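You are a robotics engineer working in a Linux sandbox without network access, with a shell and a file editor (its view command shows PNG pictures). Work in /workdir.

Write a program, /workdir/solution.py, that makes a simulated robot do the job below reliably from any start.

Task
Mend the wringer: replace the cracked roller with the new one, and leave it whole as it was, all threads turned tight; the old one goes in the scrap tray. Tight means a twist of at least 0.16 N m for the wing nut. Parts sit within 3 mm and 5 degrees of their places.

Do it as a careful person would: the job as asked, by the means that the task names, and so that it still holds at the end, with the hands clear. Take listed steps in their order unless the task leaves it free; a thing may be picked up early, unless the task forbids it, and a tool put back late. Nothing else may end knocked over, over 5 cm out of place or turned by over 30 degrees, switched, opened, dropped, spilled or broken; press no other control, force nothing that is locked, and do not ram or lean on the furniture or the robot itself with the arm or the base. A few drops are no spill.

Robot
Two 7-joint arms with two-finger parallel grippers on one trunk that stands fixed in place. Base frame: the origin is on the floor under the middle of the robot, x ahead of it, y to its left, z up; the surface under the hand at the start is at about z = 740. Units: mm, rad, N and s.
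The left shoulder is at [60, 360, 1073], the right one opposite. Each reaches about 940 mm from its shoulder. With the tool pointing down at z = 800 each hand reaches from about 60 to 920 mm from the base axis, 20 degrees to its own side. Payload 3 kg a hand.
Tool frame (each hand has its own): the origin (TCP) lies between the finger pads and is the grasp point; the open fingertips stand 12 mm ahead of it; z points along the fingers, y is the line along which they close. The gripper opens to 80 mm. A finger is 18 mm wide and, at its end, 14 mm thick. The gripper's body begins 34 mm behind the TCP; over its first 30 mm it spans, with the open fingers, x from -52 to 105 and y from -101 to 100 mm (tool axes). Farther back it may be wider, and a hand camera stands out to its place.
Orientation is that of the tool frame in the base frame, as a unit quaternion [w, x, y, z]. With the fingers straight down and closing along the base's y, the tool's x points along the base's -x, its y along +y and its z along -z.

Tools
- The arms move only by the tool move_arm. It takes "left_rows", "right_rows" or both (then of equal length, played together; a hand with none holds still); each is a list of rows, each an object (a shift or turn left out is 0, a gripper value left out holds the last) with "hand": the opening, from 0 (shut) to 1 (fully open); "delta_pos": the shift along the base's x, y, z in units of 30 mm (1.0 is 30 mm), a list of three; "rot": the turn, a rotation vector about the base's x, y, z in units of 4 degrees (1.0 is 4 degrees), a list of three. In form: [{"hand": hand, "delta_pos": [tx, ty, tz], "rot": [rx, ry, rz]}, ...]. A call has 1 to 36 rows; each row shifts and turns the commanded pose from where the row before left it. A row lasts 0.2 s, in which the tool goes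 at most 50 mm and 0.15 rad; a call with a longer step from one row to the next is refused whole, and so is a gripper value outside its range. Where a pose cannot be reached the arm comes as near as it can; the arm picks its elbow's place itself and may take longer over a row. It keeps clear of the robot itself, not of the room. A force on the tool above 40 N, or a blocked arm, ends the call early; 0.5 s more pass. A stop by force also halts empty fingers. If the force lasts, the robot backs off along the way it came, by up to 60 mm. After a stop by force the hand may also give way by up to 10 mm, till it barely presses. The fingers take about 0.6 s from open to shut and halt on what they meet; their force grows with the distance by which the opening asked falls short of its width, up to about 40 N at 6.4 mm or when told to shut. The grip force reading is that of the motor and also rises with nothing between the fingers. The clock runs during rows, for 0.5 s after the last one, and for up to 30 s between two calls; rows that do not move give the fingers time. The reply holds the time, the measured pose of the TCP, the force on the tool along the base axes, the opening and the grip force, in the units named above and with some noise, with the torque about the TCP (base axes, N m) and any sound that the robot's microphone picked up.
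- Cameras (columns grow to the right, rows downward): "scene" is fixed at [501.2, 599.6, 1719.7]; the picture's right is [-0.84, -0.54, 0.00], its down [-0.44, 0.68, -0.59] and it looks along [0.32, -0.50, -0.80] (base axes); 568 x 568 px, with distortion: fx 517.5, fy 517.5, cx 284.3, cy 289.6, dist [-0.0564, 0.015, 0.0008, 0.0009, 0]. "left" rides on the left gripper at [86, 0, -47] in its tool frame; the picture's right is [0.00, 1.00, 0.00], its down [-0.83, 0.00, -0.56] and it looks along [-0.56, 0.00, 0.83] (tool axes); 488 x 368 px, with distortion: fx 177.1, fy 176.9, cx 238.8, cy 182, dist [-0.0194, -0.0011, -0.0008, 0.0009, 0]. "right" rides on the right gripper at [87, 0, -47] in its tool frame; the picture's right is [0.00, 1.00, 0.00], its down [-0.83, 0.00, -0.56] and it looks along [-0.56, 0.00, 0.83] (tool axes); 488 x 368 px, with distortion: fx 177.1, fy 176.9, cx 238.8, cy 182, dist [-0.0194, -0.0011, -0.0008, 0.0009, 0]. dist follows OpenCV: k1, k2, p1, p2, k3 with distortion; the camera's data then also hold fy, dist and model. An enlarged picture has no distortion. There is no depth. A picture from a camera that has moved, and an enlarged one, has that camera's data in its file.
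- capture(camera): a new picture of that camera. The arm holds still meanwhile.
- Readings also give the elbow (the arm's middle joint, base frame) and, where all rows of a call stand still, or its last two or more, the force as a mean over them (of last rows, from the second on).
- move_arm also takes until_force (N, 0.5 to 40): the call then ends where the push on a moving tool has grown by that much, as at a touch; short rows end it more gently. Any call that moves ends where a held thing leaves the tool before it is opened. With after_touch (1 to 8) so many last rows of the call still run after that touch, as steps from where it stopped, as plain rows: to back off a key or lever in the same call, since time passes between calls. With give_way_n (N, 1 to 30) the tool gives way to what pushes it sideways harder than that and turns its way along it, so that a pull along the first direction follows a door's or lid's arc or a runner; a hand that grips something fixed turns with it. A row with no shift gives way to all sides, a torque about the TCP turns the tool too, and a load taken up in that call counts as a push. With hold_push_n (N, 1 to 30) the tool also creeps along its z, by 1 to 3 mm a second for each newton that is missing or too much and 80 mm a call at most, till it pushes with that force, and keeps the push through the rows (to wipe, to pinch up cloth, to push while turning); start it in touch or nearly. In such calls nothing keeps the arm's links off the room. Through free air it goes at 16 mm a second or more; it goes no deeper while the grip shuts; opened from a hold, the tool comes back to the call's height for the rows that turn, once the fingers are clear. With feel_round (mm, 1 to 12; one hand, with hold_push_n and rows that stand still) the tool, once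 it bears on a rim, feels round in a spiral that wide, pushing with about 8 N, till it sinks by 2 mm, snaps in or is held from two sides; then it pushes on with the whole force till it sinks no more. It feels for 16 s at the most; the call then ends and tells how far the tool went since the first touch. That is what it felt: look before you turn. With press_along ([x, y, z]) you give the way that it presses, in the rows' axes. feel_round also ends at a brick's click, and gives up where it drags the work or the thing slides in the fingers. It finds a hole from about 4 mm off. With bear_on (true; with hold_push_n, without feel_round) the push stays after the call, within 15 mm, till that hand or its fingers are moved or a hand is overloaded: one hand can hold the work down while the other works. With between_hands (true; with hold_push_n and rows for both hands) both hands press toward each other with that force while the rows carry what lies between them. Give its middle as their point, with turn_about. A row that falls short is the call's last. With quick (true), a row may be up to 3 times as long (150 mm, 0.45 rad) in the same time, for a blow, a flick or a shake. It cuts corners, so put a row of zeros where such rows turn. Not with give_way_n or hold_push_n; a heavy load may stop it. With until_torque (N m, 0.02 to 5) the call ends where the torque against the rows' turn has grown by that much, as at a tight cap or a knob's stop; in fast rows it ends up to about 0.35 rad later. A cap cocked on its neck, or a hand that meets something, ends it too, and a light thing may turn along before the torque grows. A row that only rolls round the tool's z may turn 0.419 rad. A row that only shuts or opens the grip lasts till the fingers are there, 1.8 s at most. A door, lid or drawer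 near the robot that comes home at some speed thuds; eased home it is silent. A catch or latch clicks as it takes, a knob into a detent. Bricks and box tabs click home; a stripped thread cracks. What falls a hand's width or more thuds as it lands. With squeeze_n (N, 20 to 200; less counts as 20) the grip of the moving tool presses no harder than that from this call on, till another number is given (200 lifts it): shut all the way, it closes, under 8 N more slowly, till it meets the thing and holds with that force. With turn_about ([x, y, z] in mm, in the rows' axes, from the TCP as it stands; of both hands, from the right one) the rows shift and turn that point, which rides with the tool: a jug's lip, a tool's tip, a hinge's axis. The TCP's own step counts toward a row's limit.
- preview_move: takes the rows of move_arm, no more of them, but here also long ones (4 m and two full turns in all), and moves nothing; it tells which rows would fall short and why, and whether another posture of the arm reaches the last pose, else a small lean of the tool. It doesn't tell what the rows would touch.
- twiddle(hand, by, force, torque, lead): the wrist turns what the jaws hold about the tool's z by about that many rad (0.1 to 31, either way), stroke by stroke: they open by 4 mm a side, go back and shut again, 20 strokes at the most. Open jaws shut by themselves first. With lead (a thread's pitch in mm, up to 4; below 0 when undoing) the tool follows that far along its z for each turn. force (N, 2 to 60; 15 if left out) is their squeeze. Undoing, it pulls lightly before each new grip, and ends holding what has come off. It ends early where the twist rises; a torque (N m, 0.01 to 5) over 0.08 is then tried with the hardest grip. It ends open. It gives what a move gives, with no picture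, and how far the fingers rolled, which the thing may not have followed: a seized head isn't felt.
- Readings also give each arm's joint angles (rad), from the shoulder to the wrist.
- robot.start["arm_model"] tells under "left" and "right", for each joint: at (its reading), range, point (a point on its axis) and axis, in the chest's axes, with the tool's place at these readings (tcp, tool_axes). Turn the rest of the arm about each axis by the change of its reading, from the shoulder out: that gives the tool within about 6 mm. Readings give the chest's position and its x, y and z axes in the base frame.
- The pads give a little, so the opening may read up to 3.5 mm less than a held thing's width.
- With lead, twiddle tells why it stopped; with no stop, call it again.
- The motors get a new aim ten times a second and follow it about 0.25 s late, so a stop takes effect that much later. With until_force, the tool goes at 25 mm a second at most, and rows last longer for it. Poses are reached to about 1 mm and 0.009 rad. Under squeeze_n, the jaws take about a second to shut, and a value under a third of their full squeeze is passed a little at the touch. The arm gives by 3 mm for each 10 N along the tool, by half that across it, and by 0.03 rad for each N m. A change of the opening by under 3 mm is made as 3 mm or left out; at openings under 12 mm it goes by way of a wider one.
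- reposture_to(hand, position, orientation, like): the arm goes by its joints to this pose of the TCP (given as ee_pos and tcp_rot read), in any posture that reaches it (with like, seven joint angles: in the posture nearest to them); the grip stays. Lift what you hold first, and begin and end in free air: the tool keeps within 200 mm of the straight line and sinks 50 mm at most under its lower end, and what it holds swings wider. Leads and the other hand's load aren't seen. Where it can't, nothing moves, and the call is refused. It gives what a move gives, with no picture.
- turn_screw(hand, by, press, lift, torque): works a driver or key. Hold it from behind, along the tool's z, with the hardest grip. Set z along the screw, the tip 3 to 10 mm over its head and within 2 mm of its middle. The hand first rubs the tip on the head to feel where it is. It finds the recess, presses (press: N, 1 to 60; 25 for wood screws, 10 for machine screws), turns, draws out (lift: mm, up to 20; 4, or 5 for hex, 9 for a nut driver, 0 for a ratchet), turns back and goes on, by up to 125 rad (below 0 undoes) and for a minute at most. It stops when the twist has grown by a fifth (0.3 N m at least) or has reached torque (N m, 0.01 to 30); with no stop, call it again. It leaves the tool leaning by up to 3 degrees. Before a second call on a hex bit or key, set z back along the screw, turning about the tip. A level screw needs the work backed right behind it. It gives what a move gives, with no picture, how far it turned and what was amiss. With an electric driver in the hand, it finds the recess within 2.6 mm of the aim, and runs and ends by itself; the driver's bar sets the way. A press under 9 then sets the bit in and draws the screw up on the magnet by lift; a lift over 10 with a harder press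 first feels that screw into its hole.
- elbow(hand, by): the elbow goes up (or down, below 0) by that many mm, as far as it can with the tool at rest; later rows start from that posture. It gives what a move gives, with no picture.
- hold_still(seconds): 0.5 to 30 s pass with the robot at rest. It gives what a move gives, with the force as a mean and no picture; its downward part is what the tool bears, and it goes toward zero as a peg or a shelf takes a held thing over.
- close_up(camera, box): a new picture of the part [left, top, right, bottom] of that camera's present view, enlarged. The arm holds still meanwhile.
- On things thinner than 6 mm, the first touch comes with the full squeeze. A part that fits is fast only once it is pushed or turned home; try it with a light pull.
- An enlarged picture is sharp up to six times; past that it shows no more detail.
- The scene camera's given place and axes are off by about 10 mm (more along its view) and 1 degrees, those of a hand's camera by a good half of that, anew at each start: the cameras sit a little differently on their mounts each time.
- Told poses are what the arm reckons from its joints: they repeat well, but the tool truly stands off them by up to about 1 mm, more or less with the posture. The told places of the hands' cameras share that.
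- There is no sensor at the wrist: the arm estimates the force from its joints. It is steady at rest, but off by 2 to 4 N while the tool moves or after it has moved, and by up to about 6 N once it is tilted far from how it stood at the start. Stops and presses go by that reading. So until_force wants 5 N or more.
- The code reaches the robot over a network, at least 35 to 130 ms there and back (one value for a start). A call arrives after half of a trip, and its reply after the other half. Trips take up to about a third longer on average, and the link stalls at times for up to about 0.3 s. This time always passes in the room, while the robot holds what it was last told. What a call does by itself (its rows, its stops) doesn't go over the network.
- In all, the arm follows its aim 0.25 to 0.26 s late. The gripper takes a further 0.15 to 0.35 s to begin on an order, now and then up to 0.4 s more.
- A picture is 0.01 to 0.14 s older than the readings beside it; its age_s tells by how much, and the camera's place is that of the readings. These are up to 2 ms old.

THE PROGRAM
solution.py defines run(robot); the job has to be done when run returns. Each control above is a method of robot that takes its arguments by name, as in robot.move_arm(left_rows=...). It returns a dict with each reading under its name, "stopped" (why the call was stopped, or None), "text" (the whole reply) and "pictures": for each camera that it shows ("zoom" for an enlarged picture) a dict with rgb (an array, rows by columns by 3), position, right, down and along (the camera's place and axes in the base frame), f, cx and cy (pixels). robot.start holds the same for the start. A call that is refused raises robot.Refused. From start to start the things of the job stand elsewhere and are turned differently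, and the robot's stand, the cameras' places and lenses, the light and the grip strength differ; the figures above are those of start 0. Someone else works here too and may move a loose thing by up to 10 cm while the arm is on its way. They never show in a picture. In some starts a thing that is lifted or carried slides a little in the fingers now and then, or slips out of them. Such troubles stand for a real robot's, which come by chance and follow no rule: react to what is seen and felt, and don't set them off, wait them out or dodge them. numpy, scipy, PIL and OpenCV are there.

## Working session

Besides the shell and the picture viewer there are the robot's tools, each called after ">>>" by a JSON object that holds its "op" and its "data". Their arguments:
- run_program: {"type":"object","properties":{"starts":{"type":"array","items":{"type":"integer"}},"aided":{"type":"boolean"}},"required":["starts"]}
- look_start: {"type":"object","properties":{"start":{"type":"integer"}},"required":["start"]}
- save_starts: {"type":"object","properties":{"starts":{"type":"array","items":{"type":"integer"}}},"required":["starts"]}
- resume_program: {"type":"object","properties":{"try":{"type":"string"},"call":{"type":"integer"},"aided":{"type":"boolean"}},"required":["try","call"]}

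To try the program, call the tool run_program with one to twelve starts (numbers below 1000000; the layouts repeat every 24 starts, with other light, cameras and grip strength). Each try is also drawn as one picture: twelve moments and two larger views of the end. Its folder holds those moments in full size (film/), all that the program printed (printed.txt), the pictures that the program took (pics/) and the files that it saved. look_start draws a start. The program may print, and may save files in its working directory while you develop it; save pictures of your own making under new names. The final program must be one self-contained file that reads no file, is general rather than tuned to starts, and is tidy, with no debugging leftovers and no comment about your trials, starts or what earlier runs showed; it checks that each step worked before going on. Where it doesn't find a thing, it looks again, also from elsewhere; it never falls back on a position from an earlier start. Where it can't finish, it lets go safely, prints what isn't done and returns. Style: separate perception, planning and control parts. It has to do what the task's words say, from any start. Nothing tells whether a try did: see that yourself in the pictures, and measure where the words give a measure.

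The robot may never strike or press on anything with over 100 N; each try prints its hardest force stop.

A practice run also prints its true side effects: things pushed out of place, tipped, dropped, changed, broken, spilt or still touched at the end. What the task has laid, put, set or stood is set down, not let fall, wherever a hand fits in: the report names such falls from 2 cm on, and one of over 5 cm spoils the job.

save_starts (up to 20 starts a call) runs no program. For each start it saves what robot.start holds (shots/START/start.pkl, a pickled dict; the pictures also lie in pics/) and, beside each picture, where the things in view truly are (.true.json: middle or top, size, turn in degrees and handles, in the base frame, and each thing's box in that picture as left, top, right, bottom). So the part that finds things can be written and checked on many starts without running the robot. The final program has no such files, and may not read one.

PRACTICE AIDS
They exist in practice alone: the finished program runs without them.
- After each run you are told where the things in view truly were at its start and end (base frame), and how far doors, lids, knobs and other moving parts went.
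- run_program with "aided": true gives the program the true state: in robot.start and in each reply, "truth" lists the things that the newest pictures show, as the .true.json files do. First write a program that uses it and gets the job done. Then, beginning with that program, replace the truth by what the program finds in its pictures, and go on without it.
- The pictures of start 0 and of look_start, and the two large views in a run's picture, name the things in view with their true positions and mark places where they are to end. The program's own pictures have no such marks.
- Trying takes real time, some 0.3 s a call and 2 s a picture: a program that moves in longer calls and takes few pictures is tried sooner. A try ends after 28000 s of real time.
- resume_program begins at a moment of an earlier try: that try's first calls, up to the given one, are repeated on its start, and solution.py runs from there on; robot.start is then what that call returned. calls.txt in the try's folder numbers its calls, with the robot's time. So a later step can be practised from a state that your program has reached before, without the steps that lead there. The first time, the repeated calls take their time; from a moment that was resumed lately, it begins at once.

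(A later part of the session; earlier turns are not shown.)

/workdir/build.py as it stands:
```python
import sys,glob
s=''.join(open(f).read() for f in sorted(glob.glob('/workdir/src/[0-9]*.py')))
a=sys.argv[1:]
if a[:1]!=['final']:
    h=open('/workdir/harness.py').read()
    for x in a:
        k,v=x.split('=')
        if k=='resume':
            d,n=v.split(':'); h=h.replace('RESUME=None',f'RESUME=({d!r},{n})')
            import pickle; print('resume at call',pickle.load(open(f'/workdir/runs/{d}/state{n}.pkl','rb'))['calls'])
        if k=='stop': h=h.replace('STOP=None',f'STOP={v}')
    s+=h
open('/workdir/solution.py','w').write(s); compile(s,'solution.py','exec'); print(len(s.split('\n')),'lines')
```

```bash
cd /workdir && wc -l src/*.py harness.py build.py && cat src/1_geometry.py src/2_parts.py
```

```text
  198 src/1_geometry.py
  138 src/2_parts.py
  323 src/3_perception.py
  385 src/4_planning.py
  161 src/5_control.py
  588 src/6_job.py
   87 harness.py
   13 build.py
 1893 total
"""Mend a wringer: take it apart, swap the cracked roller for the new one, and build it up again.

Lengths are in mm and angles in degrees. A pose is a 4 x 4 matrix in the base frame. In a
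part's own frame, x runs along the part and z points up.
"""
import functools
import itertools
from dataclasses import dataclass

import cv2
import numpy as np
from scipy.ndimage import binary_fill_holes
from scipy.spatial.transform import Rotation


class Setback(Exception):
    """An attempt went wrong, and may be made again."""


class Failure(Exception):
    """The job cannot be finished."""


# ======================================================================================
# Geometry
# ======================================================================================

X, Y, Z = np.eye(3)


def make_pose(position, rotation):
    pose = np.eye(4)
    pose[:3, :3], pose[:3, 3] = rotation, position
    return pose


def shift(x=0.0, y=0.0, z=0.0):
    return make_pose((x, y, z), np.eye(3))


def from_twist(twist):
    return make_pose(twist[:3], Rotation.from_rotvec(twist[3:], degrees=True).as_matrix())


def to_twist(pose):
    return np.r_[pose[:3, 3], Rotation.from_matrix(pose[:3, :3]).as_rotvec(degrees=True)]


def turn(axis, angle):
    return from_twist(np.r_[0, 0, 0, angle * axis])


def inverse(pose):
    return make_pose(-pose[:3, :3].T @ pose[:3, 3], pose[:3, :3].T)


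def transform(pose, points):
    return np.asarray(points, float) @ pose[:3, :3].T + pose[:3, 3]


def place_of(pose):
    return pose[:3, 3].copy()


def blend(first, second, share):
    return first @ from_twist(share * to_twist(inverse(first) @ second))


def raised(pose, height):
    return shift(z=height) @ pose


def backed(tool, distance):
    return tool @ shift(z=-distance)


def heading(pose):
    """The direction of a pose's x axis, seen from above."""
    return np.degrees(np.arctan2(pose[1, 0], pose[0, 0]))


def angle_between(first, second):
    return np.degrees(np.arccos(np.clip(first @ second, -1, 1)))


def slant(pose):
    return angle_between(pose[:3, 2], Z)


def separation(first, second):
    return np.linalg.norm(place_of(first) - place_of(second))


def wrap(angle, period=360.0):
    return (angle + period / 2) % period - period / 2


def unit(vectors):
    return vectors / np.maximum(np.linalg.norm(vectors, axis=-1, keepdims=True), 1e-9)


def prism(polygon, span, pose=np.eye(4)):
    """The two rings of corners of a convex, counter-clockwise polygon drawn out along z."""
    return transform(pose, [np.c_[polygon, np.full(len(polygon), z)] for z in span])


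def box(xs, ys, zs):
    (x0, x1), (y0, y1) = sorted(xs), sorted(ys)
    return prism([(x0, y0), (x1, y0), (x1, y1), (x0, y1)], zs)


def cylinder(radius, span, pose=np.eye(4)):
    angles = np.linspace(0, 2 * np.pi, 32, endpoint=False)
    return prism(radius * np.c_[np.cos(angles), np.sin(angles)], span, pose)


class Shape:
    """A union of prisms, kept as the planes of their faces and as their edges."""

    def __init__(self, prisms, grain=12):
        self.prisms = prisms
        normals, anchors, starts, ends, faces, self.first_faces = [], [], [], [], [], []
        for bottom, top in prisms:
            first, count = len(normals), len(bottom)
            this, after = np.arange(count), np.roll(np.arange(count), -1)
            up = unit(top[0] - bottom[0])
            self.first_faces.append(first)
            normals += [*unit(np.cross(bottom[after] - bottom, up)), -up, up]
            anchors += [*bottom, bottom[0], top[0]]
            starts += [*bottom, *top, *bottom[after]]
            ends += [*bottom[after], *top[after], *top[after]]
            faces += [*(first + np.c_[np.tile(this, 3), np.r_[np.repeat([count, count + 1], count), after]])]
        self.normals, self.starts, self.faces = np.array(normals), np.array(starts), np.array(faces)
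        self.offsets = (self.normals * anchors).sum(1)
        self.spans = np.array(ends) - self.starts
        self.sharp = (self.normals[self.faces[:, 0]] * self.normals[self.faces[:, 1]]).sum(1) < 0.85
        self.skeleton = np.r_[self.starts[::2], self.edge_points(self.sharp, grain)[0]]
        self.radius = np.linalg.norm(self.starts, axis=1).max()

    def bottom(self, pose):
        return transform(pose, self.starts)[:, 2].min()

    def resting(self, roll):
        """The pose in which the shape, rolled about its x axis, touches the plane z = 0."""
        return raised(turn(X, roll), -self.bottom(turn(X, roll)))

    def distances(self, points):
        """About how far each point lies outside each prism; negative inside."""
        return np.maximum.reduceat(points @ self.normals.T - self.offsets, self.first_faces, axis=-1)

    def edge_points(self, chosen, spacing):
        """Points along the chosen edges, each with the stretch of edge that it stands for."""
        starts, spans = self.starts[chosen], self.spans[chosen]
        counts = np.ceil(np.linalg.norm(spans, axis=1) / spacing).astype(int)
        edge = np.repeat(np.arange(len(counts)), counts)
        index = np.arange(counts.sum()) - np.repeat(np.cumsum(counts) - counts, counts)
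        steps = spans[edge] / counts[edge, None]
        return starts[edge] + steps * (index[:, None] + 0.5), steps

    def outline(self, eye, spacing):
        """Points on the silhouette and the creases that face an eye, but not on seams."""
        facing = (self.normals @ eye > self.offsets)[self.faces]
        points, steps = self.edge_points((facing[:, 0] != facing[:, 1]) | (self.sharp & facing[:, 0]), spacing)
        alone = (self.distances(points) < 0.2).sum(1) == 1
        return points[alone], steps[alone]

    def hides(self, eye, points):
        """Which points lie behind the shape, seen from an eye."""
        rate = ((points - eye) @ self.normals.T).astype(np.float32)
        rate[np.abs(rate) < 1e-6] = 1e-6
        crossing = (self.offsets - 0.15 - self.normals @ eye).astype(np.float32) / rate
        enter = np.maximum.reduceat(np.where(rate < 0, crossing, 0), self.first_faces, axis=1)
        leave = np.minimum.reduceat(np.where(rate > 0, crossing, 1), self.first_faces, axis=1)
        return (enter < np.minimum(leave, 1)).any(1)


class Thing:
    """A shape and where it is."""

    def __init__(self, shape, pose):
        self.shape, self.pose = shape, pose

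    def points(self):
        return transform(self.pose, self.shape.skeleton)

    def distance(self, points):
        return self.shape.distances(transform(inverse(self.pose), points)).min(-1)

    def hides(self, eye, points):
        to_local = inverse(self.pose)
        return self.shape.hides(transform(to_local, eye), transform(to_local, points))

    def gap_to(self, other):
        """About how much room there is between two things; exact only when it is small."""
        apart = separation(self.pose, other.pose) - self.shape.radius - other.shape.radius
        if apart > 30:
            return apart
        return min(self.distance(other.points()).min(), other.distance(self.points()).min())


# ======================================================================================
# The things of the job
# ======================================================================================

TABLE_HEIGHT = 740.0
BOTH = (1, -1)
LYING = turn(Y, 90)
STUD_X, STUD_TOP = 134.0, 182.0
THREAD_PITCH = 1.25

FRAME = Shape(
    [box((-160, 160), (-45, 45), (0, 16)), cylinder(22, (-100, 100), shift(z=60) @ LYING)]
    + [solid for end in BOTH for solid in (
        box((end * 124, end * 144), (-28, 28), (16.3, 140)),
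        box((end * 102, end * 124), (-28, 28), (16.3, 96)),
        cylinder(4, (140, STUD_TOP - 0.7), shift(end * STUD_X)))]
    + [solid for end in BOTH for side in BOTH for solid in (
        box((end * 106, end * 124), (side * 15.5, side * 28), (96, 140)),
        box((end * 102, end * 106), (side * 9, side * 28), (96, 140)))])
CRANK_ROOM = Shape([box((-240, -144), (-20, 20), (0, 70))])


@dataclass(frozen=True, eq=False)
class Kind:
    """What is known of a sort of part."""

    shape: Shape
    tint: tuple                 # weights of log red, green and blue by which it stands out from the table
    patch: tuple                # length, width and height of the area that shows this tint from above
    rests: tuple = (0,)         # the rolls about its x axis at which it can lie on the table
    width: float = 0.0          # between the fingers
    grip_heights: tuple = ()    # of the grasp point above its origin, the best first
    pinches: tuple = ()         # points at which fingers closing along its x axis can take it when toppled
    pinch_width: float = 0.0
    entry: float = 0.0          # how far above its seat it is clear of the wringer
    round: bool = False


ROLLER_SHAPE = Shape([cylinder(22, (-100, 100), LYING), cylinder(8, (-122, 122), LYING)])
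NEW_ROLLER, OLD_ROLLER = (
    Kind(ROLLER_SHAPE, tint, (200, 42, 22), width=44, grip_heights=(1, 4, 7), entry=58, round=True)
    for tint in ((0, 0.2, 0.8), (0, 1.5, -1)))
YOKE = Kind(
    Shape([box((-107, 107), (-11, 11), (7, 23))]
          + [box((end * 107, end * 123), (-13, 13), (-23, 23)) for end in BOTH]),
    (1.6, -0.9, -0.3), (246, 22, 35), rests=(0, 90, 180), width=22, grip_heights=(14,),
    pinches=tuple((end * 115, y, z) for end in BOTH for y in (-8, 0, 8) for z in (-8, -13, -18)), pinch_width=16,
    entry=28)
BAR = Kind(
    Shape([box((-152, 152), (-17, 17), (-8, 8))]
          + [cylinder(5, (8.25, 8.26), shift(end * STUD_X)) for end in BOTH]),
    (1, 0.5, -0.6), (304, 34, 16), width=34, grip_heights=(5, 7.5), entry=24)
NUT = Kind(
    Shape([cylinder(9, (-11, 0)), cylinder(4.6, (0.25, 0.26))]
          + [prism([(7, -8.5), (18.2, -2.9), (21.2, 9.4), (13.2, 11.3), (7, -0.5)], (-2, 2),
                   turn(Z, angle) @ turn(X, 90)) for angle in (0, 180)]),
    (-0.3, 1.5, -1.1), (24, 14, 11), rests=(0, 90, 122), width=18, grip_heights=(1.8, 3.2, 4.6),
    pinches=((0, 0, 9),), pinch_width=42, entry=7)
TRAY = Kind(
    Shape([box((-133, 133), (side * 47.5, side * 49.5), (0, 24)) for side in BOTH]
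          + [box((end * 142.5, end * 144.5), (-38, 38), (0, 24)) for end in BOTH]),
    (-1, 0, 1), (286, 96, 18))
RACK = Kind(Shape([box((-75, 75), (-72, 72), (0, 8))]), (1, 0.5, -0.6), (146, 146, 8))


class Part(Thing):
    """A loose thing. Its seat is its pose in the wringer's frame when that is whole."""

    def __init__(self, name, kind, seat=None):
        super().__init__(kind.shape, None)
        self.name, self.kind, self.seat = name, kind, seat
        self.lost = False


class World:
    """Everything that has been found so far."""

    def __init__(self):
        self.frame = Thing(FRAME, None)
        self.nuts = [Part(f"{name} wing nut", NUT, shift(end * STUD_X, 0, 186))
                     for name, end in (("left", 1), ("right", -1))]
        self.bar = Part("pressure bar", BAR, shift(z=166))
        self.yoke = Part("bearing yoke", YOKE, shift(z=135))
        self.old_roller = Part("cracked roller", OLD_ROLLER, shift(z=104))
        self.new_roller = Part("new roller", NEW_ROLLER, shift(z=104))
        self.tray = Part("scrap tray", TRAY)
        self.rack = Part("rack", RACK)
        self.built_in = [*self.nuts, self.bar, self.yoke, self.old_roller]
        self.table = None
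        self.kept_free = []

    @property
    def table_height(self):
        return TABLE_HEIGHT if self.frame.pose is None else self.frame.pose[2, 3]

    def things(self, *without):
        every = [self.frame, *self.built_in, self.new_roller, self.tray, self.rack]
        return [thing for thing in every if thing.pose is not None and thing not in without]

    def whole_wringer(self):
        """The shape of the wringer as it stands at first."""
        return Shape(FRAME.prisms + [transform(part.seat, solid)
                                     for part in self.built_in for solid in part.shape.prisms])

    def set_wringer(self, pose):
        self.frame.pose = pose
        for part in self.built_in:
            part.pose = self.seat_of(part)

    def seat_of(self, part):
        return self.frame.pose @ part.seat

    def destinations(self, part):
        """The poses that will do for a part at the end, the best first."""
        if part is self.old_roller:
            return [self.tray.pose @ shift(x, 0, 26) for x in (0, 10, -10)]
        return [self.seat_of(part) @ turn(Z, angle) for angle in ((0, 60, 120) if part.kind is NUT else (0,))]

    def is_seated(self, part):
        if part.seat is None:
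            return False
        error = inverse(self.seat_of(part)) @ part.pose
        askew = angle_between(np.abs(error[:3, 0]), X) > 2.5 or (slant(error) > 4.5 and not part.kind.round)
        return np.linalg.norm(place_of(error) * (0.5, 1, 1)) < 2.8 and not askew

    def on_stud(self, nut):
        x, y, z = place_of(nut.pose) - place_of(self.seat_of(nut))
        return np.hypot(x, y) < 4 and -3 < z < NUT.entry + 3 and slant(nut.pose) < 10

    def is_aside(self, part):
        """Whether a part lies clear of the wringer and of the tray."""
        low = part.points()[:, 2].min() < self.table_height + 12
        return low and min(part.gap_to(self.frame), part.gap_to(self.tray)) > 2 and not self.in_tray(part)

    def in_tray(self, part):
        return bool((np.abs(transform(inverse(self.tray.pose), part.points())) < (146, 51, 54)).all())
```

```bash
cd /workdir && cat src/3_perception.py
```

```text
# ======================================================================================
# Perception
# ======================================================================================

GOOD_SUPPORT = 0.58


class Mount:
    """How a camera truly sits, relative to its told pose."""

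    def __init__(self, pose=np.eye(4)):
        self.pose = pose


def told_pose(picture):
    axes = np.c_[picture["right"], picture["down"], picture["along"]]
    return make_pose(picture["position"], Rotation.from_matrix(axes).as_matrix())


class View:
    """A picture as a pinhole image in logarithmic colours, with the hands that stood in it."""

    def __init__(self, picture, mount, hands=()):
        self.f, self.centre = picture["f"], np.array([picture["cx"], picture["cy"]])
        rgb = picture["rgb"]
        if "dist" in picture:
            lenses = [np.array([[self.f, 0, self.centre[0]], [0, fy, self.centre[1]], [0, 0, 1]])
                      for fy in (picture["fy"], self.f)]
            rgb = cv2.undistort(rgb, lenses[0], np.array(picture["dist"], float), None, lenses[1])
        self.colours = cv2.GaussianBlur(np.log(rgb.astype(np.float32) + 30), (0, 0), 0.7)
        self.size = np.array(rgb.shape[1::-1])
        self.told, self.mount, self.hands = told_pose(picture), mount, list(hands)

    @property
    def pose(self):
        return self.told @ self.mount.pose

    def project(self, points):
        """The pixels of base-frame points, and whether they lie inside the picture."""
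        local = transform(inverse(self.pose), points)
        pixels = self.centre + self.f * local[..., :2] / np.maximum(local[..., 2:], 1e-3)
        return pixels, (local[..., 2] > 15) & ((pixels > 3) & (pixels < self.size - 4)).all(-1)

    def sees(self, points, things=()):
        seen = self.project(points)[1]
        for thing in [*self.hands, *things]:
            if seen.any():
                seen[seen] = ~thing.hides(place_of(self.pose), points[seen])
        return seen

    def sample(self, pixels):
        """The colours at a two-dimensional array of pixels."""
        return cv2.remap(self.colours, np.clip(pixels, -9, 9999).astype(np.float32), None,
                         cv2.INTER_LINEAR, borderMode=cv2.BORDER_REPLICATE)

    def tint_map(self, grid, tint, scenery=()):
        """The tint at a grid of points, with NaN where they are not seen."""
        values = self.sample(self.project(grid)[0]) @ np.float32(tint)
        return np.where(self.sees(grid, scenery), values, np.nan)


class Edges:
    """The edges that a thing should show in a view, and the colour steps found across them."""

    FAINTEST = 0.05

    def __init__(self, view, thing, others):
        self.view, self.thing = view, thing
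        eye = place_of(view.pose)
        nearest = max(thing.distance(eye), 40)
        points, steps = thing.shape.outline(transform(inverse(thing.pose), eye), np.clip(6 * nearest / view.f, 0.8, 6))
        seen = view.sees(transform(thing.pose, points), others)
        self.points, steps = points[seen], steps[seen]
        self.to_camera = inverse(view.pose) @ thing.pose
        self.seen_from_camera = transform(self.to_camera, self.points)
        self.scales = view.f / self.seen_from_camera[:, 2]
        self.pixels = view.project(transform(thing.pose, self.points))[0]
        along = view.project(transform(thing.pose, self.points + steps))[0] - self.pixels
        self.lengths = np.minimum(np.linalg.norm(along, axis=1), 10)
        self.tangents = unit(along)
        self.normals = self.tangents[:, ::-1] * [1, -1]

    def spreads(self, doubt):
        """A doubt in mm, as pixels at each point."""
        return np.clip(doubt * self.scales, 1.2, 30)

    def strengths(self, reach):
        """Offsets along the normals in half pixels, and how strong the colour step is at each."""
        offsets = np.arange(-2 * reach - 2, 2 * reach + 3) / 2
        lines = self.pixels[:, None] + offsets[:, None] * self.normals[:, None]
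        colours = sum(self.view.sample(lines + aside * self.tangents[:, None]) for aside in (-1.5, 0, 1.5)) / 3
        return offsets[2:-2], np.linalg.norm(colours[:, 4:] - colours[:, :-4], axis=2)

    def match(self, spreads):
        """For each point, the offset of the likeliest colour step, and how clear that is (0 to 1)."""
        offsets, strength = self.strengths(int(2.5 * spreads.max()) + 1)
        offsets, before, middle, after = offsets[1:-1], strength[:, :-2], strength[:, 1:-1], strength[:, 2:]
        peaks = (middle >= before) & (middle > after) & (middle > self.FAINTEST)
        likelihood = peaks * np.sqrt(middle) * np.exp(-0.5 * (offsets / spreads[:, None]) ** 2)
        best = np.arange(len(middle)), likelihood.argmax(1)
        bend = np.minimum(before[best] - 2 * middle[best] + after[best], -1e-6)
        found = offsets[best[1]] + np.clip((before[best] - after[best]) / bend / 4, -0.5, 0.5)
        return found, peaks[best] * np.minimum(middle[best] / 0.2, 1)

    def jacobians(self):
        """How the points move along their normals with a twist of the thing, and of the camera."""
        seen = self.seen_from_camera
        rate = np.c_[self.normals, -(self.normals * seen[:, :2]).sum(1) / seen[:, 2]] * self.scales[:, None]
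        local = rate @ self.to_camera[:3, :3]
        return np.c_[local, np.radians(np.cross(self.points, local))], -np.c_[rate, np.radians(np.cross(seen, rate))]


def freedom(mm, degrees):
    """Standard deviations of a pose along and about its own axes."""
    return np.r_[np.broadcast_to(mm, 3), np.broadcast_to(degrees, 3)].astype(float)


def level_freedom(pose, mm, degrees):
    """The same, from standard deviations along a pose's heading, across it and upward."""
    shares = (turn(Z, -heading(pose)) @ pose)[:3, :3].T ** 2
    return np.sqrt(np.r_[shares @ np.square(mm), shares @ np.square(degrees)])


def visible_edges(views, things, scenery):
    found = [Edges(view, thing, [*things, *scenery]) for view in views for thing in things]
    return [edges for edges in found if len(edges.points)]


def align(views, things, free, doubt, scenery=(), rounds=8):
    """Moves the things and mounts in `free` until the things' edges lie on those in the views.

    `free` maps each of them to the standard deviations of its present pose, `doubt` is how far
    off the edges may be at first, and `scenery` is what may hide them.
    """
    slots = {item: slice(6 * k, 6 * k + 6) for k, item in enumerate(free)}
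    priors = {item: item.pose for item in free}
    stiffness = 1 / np.concatenate(list(free.values())) ** 2
    for reach in np.geomspace(doubt, 0.3, rounds):
        terms = []
        for edges in visible_edges(views, things, scenery):
            spreads = edges.spreads(reach)
            offsets, clarity = edges.match(spreads)
            rows = np.zeros((len(offsets), len(stiffness)))
            for item, jacobian in zip((edges.thing, edges.view.mount), edges.jacobians()):
                if item in slots:
                    rows[:, slots[item]] = jacobian
            terms.append((rows, offsets, spreads, clarity * edges.lengths / 8))
        if not terms:
            return
        rows, offsets, spreads, weights = map(np.concatenate, zip(*terms))
        drift = np.concatenate([to_twist(inverse(priors[item]) @ item.pose) for item in free])
        step = np.zeros(len(stiffness))
        for tolerance in (2, 1, 0.7, 0.5, 0.5):
            misfit = (offsets - rows @ step) / (tolerance * spreads)
            weighted = rows.T * weights * (1.2 / spreads) / (1 + misfit ** 2) ** 2
            step = np.linalg.solve(weighted @ rows + np.diag(stiffness), weighted @ offsets - stiffness * drift)
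        for item, slot in slots.items():
            item.pose = item.pose @ from_twist(step[slot])


def support(views, things, scenery=(), tolerance=0.3):
    """The share of the things' visible outline that lies on edges in the views."""
    total = matched = 0.0
    for edges in visible_edges(views, things, scenery):
        spreads = edges.spreads(tolerance)
        offsets, clarity = edges.match(spreads)
        total += edges.lengths.sum()
        matched += (edges.lengths * np.sqrt(clarity) * (np.abs(offsets) < spreads)).sum()
    return matched / max(total, 150)


def scan(views, thing, leeway, scenery):
    """Moves a thing, within its leeway, to where most colour steps meet its outline."""
    found = visible_edges(views, [thing], scenery)
    if not found:
        return
    rates = np.concatenate([edges.jacobians()[0] for edges in found])
    reach = int(np.clip(4 * np.linalg.norm(rates * leeway, axis=1).mean(), 5, 90))
    gains = np.concatenate([np.tanh(edges.strengths(reach)[1] / 0.3) * edges.lengths[:, None] for edges in found])
    few = slice(None, None, len(rates) // 400 + 1)
    rates, gains = rates[few], np.float32(gains[few])
    random = np.random.default_rng(0)
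    elite = random.normal(size=(40, 6)) * 1.3 * leeway
    for _ in range(7):
        spread = elite - elite.mean(0)
        twists = np.r_[elite, elite.mean(0) + random.normal(size=(1500, len(elite))) @ spread / 5.5]
        blur = max(0.3 * (spread @ rates.T).std(0).mean(), 1)
        soft = cv2.GaussianBlur(gains, (int(6 * blur) | 1, 1), blur)
        columns = np.clip(np.rint(2 * (twists @ rates.T + reach)).astype(int), 0, 4 * reach)
        scores = soft[np.arange(len(rates)), columns].sum(1) * (1 - 0.005 * ((twists / leeway) ** 2).sum(1))
        elite = twists[np.argsort(-scores)[:40]]
    thing.pose = thing.pose @ from_twist(elite[0])


def best_fit(views, shape, guesses, leeway, scenery=()):
    """Fits a shape from each of several poses; gives the best pose and its support."""
    fits = [(-np.inf, None, 0.0)]
    for guess, scans in itertools.product(guesses, (0, 2)):
        thing = Thing(shape, guess)
        for share in (1, 0.4)[:scans]:
            scan(views, thing, share * leeway, scenery)
        align(views, [thing], {thing: leeway}, 1.5, scenery, rounds=6)
        quality = support(views, [thing], scenery, 0.3 if len(views) == 1 else 0.55)
        excess = np.maximum(np.abs(to_twist(inverse(guess) @ thing.pose)) / leeway - 2.2, 0)
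        fits.append((quality - min(0.06 * excess @ excess, 0.15), thing.pose, quality))
    return max(fits, key=lambda fit: fit[0])[1:]


def level_grid(centre, radius, height, cell):
    axis = np.arange(-radius, radius + cell / 2, cell)
    xs, ys = np.meshgrid(centre[0] + axis, centre[1] + axis)
    return np.dstack([xs, ys, np.full(xs.shape, height)])


def peaks_of(scores, apart, count):
    """The indices of the highest local maxima of a map."""
    tops = np.argwhere((scores == cv2.dilate(scores, np.ones((apart, apart), np.uint8))) & (scores > 0))
    return sorted(map(tuple, tops), key=lambda index: -scores[index])[:count]


def patch_masks(length, width, cell, angle):
    """Averaging masks for a turned rectangle, and for a strip beside each of its four sides."""
    gap = 4 + 0.1 * width
    grid = level_grid((0, 0), cell * np.ceil((np.hypot(length, width) / 2 + gap + 12) / cell), 0, cell)
    x, y = np.moveaxis(transform(turn(Z, -angle), grid)[..., :2], -1, 0)
    along, across = np.abs(x) < length / 2, np.abs(y) < width / 2
    masks = [along & across]
    masks += [along & (np.abs(side * y - width / 2 - gap - 5) < 5) for side in BOTH]
    masks += [across & (np.abs(end * x - length / 2 - gap - 5) < 5) for end in BOTH]
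    return [np.float32(mask / mask.sum()) for mask in masks]


def spot(view, kind, centre, radius, floor, scenery, count=3):
    """Places and headings on a level floor at which a part's tint stands out as its outline would."""
    length, width, height = kind.patch
    cell = min(4.0, width / 7)
    grid = level_grid(centre, radius + length / 2, floor + height, cell)
    tint = view.tint_map(grid, kind.tint, scenery)
    unseen = np.isnan(tint)
    if unseen.all():
        return []
    tint[unseen] = np.median(tint[~unseen])
    angles = np.arange(0, 180, np.clip(np.degrees(0.6 * width / length), 4, 20))
    scores = []
    for angle in angles:
        inside, *around = [cv2.filter2D(tint, -1, mask) for mask in patch_masks(length, width, cell, angle)]
        scores.append(inside - (np.mean(around, axis=0) + np.max(around, axis=0)) / 2)
    best, which = np.max(scores, axis=0), np.argmax(scores, axis=0)
    return [shift(*grid[index][:2], floor) @ turn(Z, angles[which[index]])
            for index in peaks_of(best, int(40 / cell) | 1, count) if best[index] > 0.1]


def spot_wringer(views):
    """Poses at which the wringer may stand: where two green posts rise at the right distance."""
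    cell, heights = 5, TABLE_HEIGHT + np.arange(30, 140, 20)
    column = 0
    for height in heights:
        grid = level_grid((700, 0), 450, height, cell)
        green = np.array([view.tint_map(grid, (-1, 1, 0)) for view in views])
        votes = np.where(np.isnan(green), 0.25, np.clip(green / 0.15 - 0.9, 0, 1))
        column = column + np.float32(votes.min(0) * ((~np.isnan(green)).sum(0) > 1))
    column = cv2.GaussianBlur(column, (0, 0), 2)
    posts = [(column[index], grid[index][:2]) for index in peaks_of(column, 9, 6)]
    guesses = []
    for (strength, first), (other_strength, second) in itertools.combinations(posts, 2):
        span = (first - second) * np.sign(first[1] - second[1])
        if abs(np.linalg.norm(span) - 246) < 45:
            pose = shift(*(first + second) / 2, TABLE_HEIGHT) @ turn(Z, np.degrees(np.arctan2(span[1], span[0])))
            guesses.append((strength * other_strength, pose))
    return [pose for _, pose in sorted(guesses, key=lambda guess: -guess[0])[:3]]


class TableTop:
    """Where the wood of the table top shows, and where its left and right sides are."""

    CELL = 6

    def __init__(self, views, frame):
        self.grid = level_grid(place_of(frame.pose), 900, frame.pose[2, 3], self.CELL)
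        distance = frame.distance(self.grid)
        votes = np.zeros(distance.shape, np.float32)
        for view in views:
            warmth = view.tint_map(self.grid, (1, -1.35, 0.35))
            beside = warmth[(distance > 40) & (distance < 140) & ~np.isnan(warmth)]
            if len(beside) > 200:
                votes += np.nan_to_num(np.clip(warmth - np.percentile(beside, 65) + 0.08, -0.04, 0.06))
        wood = cv2.morphologyEx(np.uint8(cv2.GaussianBlur(votes, (0, 0), 1) > 0.005), cv2.MORPH_OPEN, np.ones((7, 7)))
        labels = cv2.connectedComponents(wood | (distance < 60))[1]
        top = labels == labels.flat[distance.argmin()]
        near = top[:, np.abs(self.grid[0, :, 0] - frame.pose[0, 3]) < 150]
        ys = np.where(near, self.grid[:, :1, 1], np.nan)[:, near.any(0)]
        self.sides = np.median(np.nanmin(ys, axis=0)), np.median(np.nanmax(ys, axis=0))
        self.to_edge = self.CELL * cv2.distanceTransform(np.uint8(binary_fill_holes(top)), cv2.DIST_L2, 5)

    def cells(self, points):
        index = np.rint((points[..., :2] - self.grid[0, 0, :2]) / self.CELL)
        return np.clip(index, 0, len(self.grid) - 1).astype(np.int32)

    def room(self, taken):
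        """A map of the distance from the things in `taken`, each with its margin."""
        free = np.ones(self.to_edge.shape, np.uint8)
        for thing, margin in taken:
            outline = cv2.convexHull(self.cells(thing.points()))
            cv2.fillConvexPoly(free, outline, 0)
            cv2.polylines(free, [outline], True, 0, int(2 * margin / self.CELL) + 1)
        return self.CELL * cv2.distanceTransform(free, cv2.DIST_L2, 5)


def calibrate(views, wringer, mount):
    """Finds a camera's mount and the wringer's pose from views all round it; gives their support."""
    fits = [(view, *best_fit([view], wringer.shape, [wringer.pose], freedom(10, (0.6, 0.6, 1)))) for view in views]
    good = [(view, pose) for view, pose, quality in fits if quality > GOOD_SUPPORT]
    if len(good) < 4:
        return 0.0
    rows = np.concatenate([np.c_[np.eye(3), -view.pose[:3, :3]] for view, _ in good])
    solution = np.linalg.lstsq(rows, np.concatenate([place_of(pose) for _, pose in good]), rcond=None)[0]
    wringer.pose = shift(*solution[:3]) @ turn(Z, np.median([heading(pose) for _, pose in good]))
    mount.pose = mount.pose @ shift(*solution[3:])
    views = [view for view, _ in good]
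    align(views, [wringer], {wringer: freedom(3, (0.1, 0.1, 1)), mount: freedom(4, 0.8)}, 3, rounds=10)
    return support(views, [wringer])
```

```bash
cd /workdir && cat src/4_planning.py
```

```text
# ======================================================================================
# Planning
# ======================================================================================

DOWN = turn(Y, 180)
CAMERA_DIP = 56.0       # of a hand camera's view below the horizontal while the tool points down
LOOK_BACK = 70.0        # from a grasp to the pose that looks at it
STEEPEST = 52.0         # tilt of the tool
REGRASP_COST = 200.0

# From the wrist: z along the forearm, y along the wrist's hinge, where its housing stands out
FOREARM = Shape([cylinder(57, (-250, 55)), box((-46, 46), (0, 131), (-125, 50))])


def finger_solids(opening):
    section = np.array([(0, 12), (0, -34), (34, -34), (30, -14), (16, 12)]) + (opening / 2, 0)
    return [prism(section, (-9, 9), turn(Z, 90 * side) @ turn(X, 90)) for side in BOTH]


@functools.cache
def hand_shape(opening):
    """The room that a hand takes up, with its camera and wrist."""
    return Shape(finger_solids(opening) + [box((-53, 106), (-102, 102), (-64, -33)),
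                                           box((-65, 120), (-105, 105), (-140, -64)),
                                           box((-70, 70), (-70, 70), (-270, -140))])


@functools.cache
def hand_front(opening):
    """What a hand hides from its own camera."""
    return Shape(finger_solids(opening) + [box((-52, 38), (-101, 101), (-64, -34))], grain=3)


def tool_yaw(tool):
    return np.degrees(np.arctan2(-tool[0, 1], tool[1, 1]))


def tool_tilt(tool):
    return 180 - slant(tool)


@dataclass(frozen=True, eq=False)
class Hold:
    """A way to grip a part."""

    cost: float
    pose: np.ndarray        # of the tool in the part's frame
    width: float
    delivers: bool          # whether the part can be built in with it
    lifts: bool = True      # whether it is near enough to the middle to carry the part level

    @property
    def opening(self):
        return round(self.width + 22)


@functools.cache
def holds_of(kind):
    """The grips across an upright part, and the pinches that can turn a toppled one over."""
    small = kind is NUT
    offsets, leans = ((0,), range(-36, 37, 6)) if small else (range(-84, 85, 12), range(-18, 19, 6))
    sways, asides = ((-18, -9, 0, 9, 18), (-3.5, 0, 3.5)) if small else ((0,), (0,))
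    grips = [Hold(0.3 * abs(offset) + 0.006 * offset ** 2 + 1.5 * abs(lean) + abs(sway) + 8 * rank,
                  turn(Z, flip + sway) @ shift(offset, 0, height) @ turn(Y, lean) @ DOWN, kind.width,
                  delivers=not (small and lean), lifts=abs(offset) < 30)
             for offset, lean, sway, flip, (rank, height)
             in itertools.product(offsets, leans, sways, (0, 180), enumerate(kind.grip_heights))]
    pinches = [Hold(20 + 4 * back + 2 * abs(aside) + abs(sway),
                    shift(*point) @ turn(Z, sway) @ turn(X, angle) @ turn(Z, flip) @ DOWN @ shift(aside, 0, -back),
                    kind.pinch_width, delivers=False)
               for point, sway, angle, flip, aside, back
               in itertools.product(kind.pinches, sways, range(0, 360, 6), (90, -90), asides, (3, 5.5, 8, 10))]
    return grips + pinches


@functools.cache
def fits_round(kind, hold):
    """Whether the open hand keeps off the part in a hold."""
    part = Thing(kind.shape, np.eye(4))
    fingers, hand = hand_front(round(hold.width + 6)), hand_shape(hold.opening)
    return Thing(fingers, hold.pose).gap_to(part) >= 1 and Thing(hand, hold.pose).gap_to(part) >= 2


def rolled(kind, pose):
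    """Poses that mean the same for a round part, each with the cost of tilting the hand to it."""
    if not kind.round:
        return [(0, pose)]
    along = pose[:3, 0]
    upright = make_pose(place_of(pose), np.c_[along, unit(np.cross(Z, along)), unit(Z - along[2] * along)])
    return [(abs(tilt), upright @ turn(X, tilt)) for tilt in range(-36, 37, 6)]


def levelled(kind, grip, opening):
    """The most nearly upright pose in which a gripped part can be set on the plane z = 0, with its cost."""
    options = []
    for roll in range(-180, 180, 4):
        pose = kind.shape.resting(roll)
        tool = pose @ inverse(grip)
        fingers, hand = hand_front(opening).bottom(tool), hand_shape(opening).bottom(tool)
        if tool_tilt(tool) < STEEPEST - 2 and fingers > -6 and hand >= min(fingers, 4):
            options.append((0.1 * tool_tilt(tool) + (0 if kind.round else 3 * abs(roll)), raised(pose, max(-hand, 0))))
    return min(options, key=lambda pair: pair[0], default=(np.inf, None))


def cheapest(options, extra_cost):
    """Of (cost, option) pairs, the one that is cheapest with its extra cost; None if none will do."""
    best = (np.inf, None)
    for cost, option in sorted(options, key=lambda pair: pair[0]):
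        if cost >= best[0]:
            break
        cost += extra_cost(option)
        if cost < best[0]:
            best = (cost, option)
    return best


def rising(value, ease, limit, slope):
    """A cost that is nothing up to `ease`, then grows, steeply near `limit`, and is endless past that."""
    share = (value - ease) / (limit - ease)
    return np.inf if share > 1 else slope * max(share, 0) + 500 * max(share - 0.8, 0)


class Reach:
    """Where an arm can put its tool."""

    WRIST_BACK, WRIST_OFFSET, LONGEST = 207.0, 88.0, 711.0
    MIDDLE_TWIST, TWIST_RANGE = -45.0, 162.0

    def __init__(self, shoulder):
        self.shoulder = shoulder
        self.side = np.sign(shoulder[1])
        self.home = shift(560, self.side * 400, 1090) @ turn(Y, 10) @ DOWN

    def bearing(self, tool):
        x, y, _ = place_of(tool) - self.shoulder
        return np.degrees(np.arctan2(y, x))

    def twist(self, tool):
        """About how far the last joint is from the middle of its range."""
        return wrap(self.side * (tool_yaw(tool) - self.bearing(tool)) - self.MIDDLE_TWIST)

    def twisted(self, tool, twist):
        """The pose turned about the vertical till it has that twist."""
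        spin = turn(Z, self.side * (twist - self.twist(tool)))
        return make_pose(place_of(tool), (spin @ tool)[:3, :3])

    def wrist(self, tool):
        """The place of the wrist, seen from the shoulder."""
        axis = tool[:3, 2]
        span = place_of(tool) - self.WRIST_BACK * axis - self.shoulder
        return span - self.WRIST_OFFSET * unit(span - (span @ axis) * axis)

    def stretch(self, tool):
        return np.linalg.norm(self.wrist(tool))

    def forearm(self, tool):
        """The forearm, as low as the elbow may hold it."""
        wrist = self.wrist(tool)
        along, hinge = unit(wrist), unit(np.cross(wrist, tool[:3, 2]))
        pose = make_pose(self.shoulder + wrist, np.c_[np.cross(hinge, along), hinge, along])
        return Thing(FOREARM, pose @ turn(Y, 10))

    def strain(self, tool):
        stretch = self.stretch(tool)
        if stretch < 380 or tool_tilt(tool) > STEEPEST:
            return np.inf
        return rising(stretch, 675, self.LONGEST, 18) + rising(abs(self.twist(tool)), 105, self.TWIST_RANGE, 18)

    def line(self, start, target, step, turn_step):
        """Poses along a straight move, which turns the way round that the wrist allows."""
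        spin = self.side * (self.twist(target) - self.twist(start)) + self.bearing(target) - self.bearing(start)
        tilt = to_twist(turn(Z, -spin) @ target @ inverse(start))[3:]
        way = place_of(target) - place_of(start)
        count = int(max(np.linalg.norm(way) / step, (abs(spin) + np.linalg.norm(tilt)) / turn_step)) + 1
        return [make_pose(place_of(start) + share * way, (turn(Z, share * spin) @ turn(tilt, share) @ start)[:3, :3])
                for share in np.linspace(0, 1, count + 1)[1:]]

    def path(self, stops, step, turn_step):
        return [pose for leg in itertools.pairwise(stops) for pose in self.line(*leg, step, turn_step)]


class Planner:
    """Chooses grasps, places, viewpoints and routes for one arm."""

    def __init__(self, reach, world, team):
        self.reach, self.world, self.team = reach, world, team

    def serves(self, part):
        """Whether this arm is one to bring a part to where it is to go."""
        goal = place_of(self.world.destinations(part)[0])
        if part.kind is NUT:
            return self.reach.side * goal[1] > 0
        return np.linalg.norm((goal - self.reach.shoulder)[:2]) < 870

    def arm_cost(self, tool):
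        """The cost of a pose for the arm: its strain, and how near its forearm comes to the wringer."""
        cost = self.reach.strain(tool)
        if cost < np.inf and (self.reach.shoulder + self.reach.wrist(tool))[2] < self.world.table_height + 330:
            forearm = self.reach.forearm(tool)
            room = min(forearm.gap_to(thing) for thing in (self.world.frame, self.world.bar) if thing.pose is not None)
            cost += rising(-room, -24, 0, 15)
        return cost

    def visit_cost(self, tool, opening, lift, obstacles):
        """The cost of bringing the open hand to a pose along its axis, and of lifting it from there."""
        poses = [tool, backed(tool, 25), backed(tool, LOOK_BACK), raised(tool, lift / 2), raised(tool, lift)]
        shape = hand_shape(opening)
        if shape.bottom(tool) < self.world.table_height - 0.5:
            return np.inf
        cost = self.arm_cost(tool)
        if cost < np.inf:
            cost = max(cost, *(self.reach.strain(pose) for pose in poses))
        for pose in poses:
            if cost < np.inf:
                hand = Thing(shape, pose)
                room = min(hand.gap_to(thing) for thing in obstacles)
                cost += rising(-room, -8, 0.5, 10) * (1 if pose is tool else 0.2)
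        return cost

    def arrival(self, part, grip):
        """The best pose in which a gripped part can be brought to where it is to go, with its cost."""
        kind, world = part.kind, self.world
        if kind is NUT and not self.serves(part):
            return np.inf, None
        options = [(cost + 5 * rank + (30 if flip and kind in (BAR, YOKE) else 0), pose @ turn(Z, flip))
                   for rank, goal in enumerate(world.destinations(part))
                   for cost, pose in rolled(kind, goal) for flip in (0, 180)]
        obstacles = world.things(part, world.tray, *([world.bar] if kind is NUT else []))
        return cheapest(options, lambda pose: self.visit_cost(pose @ inverse(grip), kind.width + 10,
                                                              kind.entry + 20, obstacles))

    def regrip_cost(self, part, pose, obstacles):
        """The cost of taking an upright part by its middle, for an arm that can bring it on."""
        tools = [pose @ shift(z=part.kind.grip_heights[0]) @ turn(Z, flip) @ DOWN for flip in (0, 180)]
        return min([np.inf] + [planner.visit_cost(tool, part.kind.width + 22, 50, obstacles)
                               for planner in self.team if planner.serves(part) for tool in tools])

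    def clear_slides(self, part):
        """The shifts along the table that take a part to where its middle can be gripped, with their costs."""
        world, obstacles = self.world, self.world.things(part)
        start = make_pose(place_of(part.pose), turn(Z, heading(part.pose))[:3, :3])
        leeways = [min(part.gap_to(thing) - 1, 3) for thing in obstacles]
        slides = []
        for along, aside in itertools.product(range(-160, 161, 20), range(-80, 81, 20)):
            way = start[:3, :3] @ (along, aside, 0)
            column, row = world.table.cells(place_of(start) + way)
            cost = 0.2 * np.linalg.norm(way) + rising(-world.table.to_edge[row, column], -120, -75, 20)
            passes = [Thing(part.shape, shift(*share * way) @ part.pose) for share in (0.25, 0.5, 0.75, 1)]
            if cost < np.inf and all(each.gap_to(thing) > leeway for each in passes
                                     for thing, leeway in zip(obstacles, leeways)):
                slides.append((cost + self.regrip_cost(part, shift(*way) @ start, obstacles), way))
        return [(cost, way) for cost, way in slides if cost < np.inf]

    def slide(self, part, tool, opening, slides):
        """The best of those shifts for a hand that grips the part at `tool`, with its cost."""
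        obstacles = self.world.things(part)
        return cheapest(slides, lambda way: sum(self.visit_cost(shift(*share * way) @ tool, opening, 0, obstacles)
                                                for share in (1 / 3, 2 / 3, 1)) / 3)

    def grasp(self, part, to_deliver, avoid=()):
        """The cost of the best grasp and of what follows it, its hold, and the part's pose as the hold means it.

        With `to_deliver`, a hold that takes the part straight to where it is to go is preferred.
        """
        kind, obstacles = part.kind, self.world.things(part)
        options = [(hold.cost + cost + REGRASP_COST * (not hold.lifts), (hold, pose))
                   for cost, pose in rolled(kind, part.pose)
                   for hold in holds_of(kind) if tool_tilt(pose @ hold.pose) < STEEPEST]
        slides = functools.cache(self.clear_slides)

        @functools.cache
        def carrying_cost(hold):
            grip = inverse(hold.pose)
            cost = levelled(kind, grip, hold.opening)[0]
            if not to_deliver:
                return cost
            return min(cost + REGRASP_COST, self.arrival(part, grip)[0] if hold.delivers else np.inf)

        def extra_cost(option):
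            hold, pose = option
            tool = pose @ hold.pose
            cost = self.visit_cost(tool, hold.opening, kind.entry + 20, obstacles)
            if cost == np.inf or not fits_round(kind, hold):
                return np.inf
            cost += 20 * sum(separation(tool, other) < 20 for other in avoid)
            return cost + (carrying_cost(hold) if hold.lifts else self.slide(part, tool, hold.opening, slides(part))[0])

        cost, option = cheapest(options, extra_cost)
        hold, pose = option or (None, None)
        if hold and hold.lifts and (not to_deliver or carrying_cost(hold) >= REGRASP_COST):
            cost += min(0.5 * self.parking(part, inverse(hold.pose), hold.opening)[0], 1000)
        return cost, hold, pose

    def parking(self, part, grip, opening, avoid=()):
        """A pose on the bare table, away from its edges and from other things and easy to take again, with its cost."""
        world, kind = self.world, part.kind
        attitude, goal = levelled(kind, grip, opening)[1], world.destinations(part)[0]
        if attitude is None:
            return np.inf, None
        taken = [(thing, 25 if thing in (world.new_roller, world.tray) else 0) for thing in world.things(part)]
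        taken += [(Thing(CRANK_ROOM, world.frame.pose), 0), *((Thing(part.shape, pose), 0) for pose in avoid)]
        maps = world.table.to_edge, world.table.room(taken)
        spots = np.array([(x, y, world.table_height) for x in range(400, 900, 12)
                          for y in np.arange(world.table.sides[0] + 130, world.table.sides[1] - 130, 12)])
        spots = spots[np.linalg.norm((spots - self.reach.shoulder)[:, :2], axis=1) < 900]
        half = kind.shape.starts[:, 0].max()
        options = []
        for angle in heading(goal) + np.arange(0, 360, 15):
            spine = transform(turn(Z, angle), np.outer(np.linspace(-half, half, 11), X))
            columns, rows = world.table.cells(spots[:, None] + spine).T
            edge, room = (distances[rows, columns].min(0) - kind.width / 2 for distances in maps)
            costs = (1.5 * np.maximum(85 - edge, 0) + np.maximum(50 - room, 0)
                     + 0.1 * np.linalg.norm(spots - place_of(goal), axis=1) + 0.04 * abs(wrap(angle - heading(goal))))
            fit = (edge > (50 if kind.round else 25)) & (room > 14)
            options += [(cost, (place, angle)) for cost, place in zip(costs[fit], spots[fit])]
        obstacles = [*world.things(part), Thing(ROLLER_SHAPE, world.destinations(world.old_roller)[0])]
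        wanted = [Thing(ROLLER_SHAPE, pose) for pose in world.kept_free if not kind.round]

        def extra_cost(option):
            place = shift(*option[0]) @ turn(Z, option[1])
            tool = place @ attitude @ inverse(grip)
            cost = 2 * self.reach.strain(raised(tool, LOOK_BACK))
            if cost < np.inf:
                room = min(Thing(hand_shape(opening), tool).gap_to(thing) for thing in obstacles)
                cost += rising(-room, -26, -8, 20) + self.arm_cost(tool)
            if cost < np.inf:
                upright = Thing(part.shape, place @ kind.shape.resting(0))
                cost += min(self.regrip_cost(part, upright.pose, obstacles), 2 * REGRASP_COST)
                cost += 40 * any(upright.gap_to(roller) < 25 for roller in wanted)
            return cost

        cost, option = cheapest(options, extra_cost)
        return cost, None if option is None else shift(*option[0]) @ turn(Z, option[1]) @ attitude

    def regrasp_places(self):
        """A place, if there is one, where the new roller could be laid down to be gripped anew."""
        roller = self.world.new_roller
        hold = min(holds_of(roller.kind), key=lambda hold: hold.cost)
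        place = self.parking(roller, inverse(hold.pose), hold.opening)[1]
        return [] if place is None else [place]

    def viewpoint(self, camera, target, wish, movers, obstacles, avoid=()):
        """The tool pose whose camera looks at a point most nearly as wished: (azimuth, dip, distance).

        A hand with a load looks past it, to one side.
        """
        options, asides = [], (0,) if len(movers) == 1 else (160, -160)
        for *change, aside in itertools.product((0, 15, -15, 30, -30, 60, -60), (0, 10, -10, -20),
                                                (0, 40, 90, 160, 260), asides):
            azimuth, dip, distance = np.add(wish, change)
            rotation = turn(Z, azimuth) @ turn(Y, dip - CAMERA_DIP) @ DOWN @ make_pose((0, 0, 0), camera[:3, :3])
            options.append((np.abs(change) @ (1, 1.5, 0.3),
                            shift(*target) @ rotation @ shift(aside, 0, -distance) @ inverse(camera)))
        sides = self.world.table.sides if self.world.table else (-np.inf, np.inf)

        def extra_cost(tool):
            if tool_tilt(tool) > 42 or not sides[0] + 120 < tool[1, 3] < sides[1] - 120:
                return np.inf
            cost = self.arm_cost(tool)
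            if cost == np.inf or any(separation(tool, other) < 50 for other in avoid):
                return np.inf
            return cost if self.is_clear(tool, movers, obstacles, 28) else np.inf

        return cheapest(options, extra_cost)[1]

    def is_clear(self, tool, movers, obstacles, margin):
        """Whether `movers`, pairs of a shape and its pose in the tool, keep off the table and the obstacles."""
        things = [Thing(shape, tool @ held) for shape, held in movers]
        return all(thing.shape.bottom(thing.pose) > self.world.table_height + margin
                   and all(thing.gap_to(obstacle) > margin for obstacle in obstacles) for thing in things)

    def route(self, start, target, movers, obstacles):
        """The stops of the lowest clear way to a target; None if there is none."""
        def lifted(pose, height):
            return raised(pose, max(height - pose[2, 3], 0))

        for detour, height in itertools.product(((), (self.reach.home,)), range(760, 1180, 20)):
            if height >= min(start[2, 3], target[2, 3]) - 20:
                stops = [lifted(start, height), *detour, lifted(target, height)]
                if all(self.reach.stretch(pose) < Reach.LONGEST + 4 and self.is_clear(pose, movers, obstacles, 14)
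                       for pose in [stops[0], *self.reach.path(stops, 20, 10)]):
                    return [*stops, target]
        return None
```

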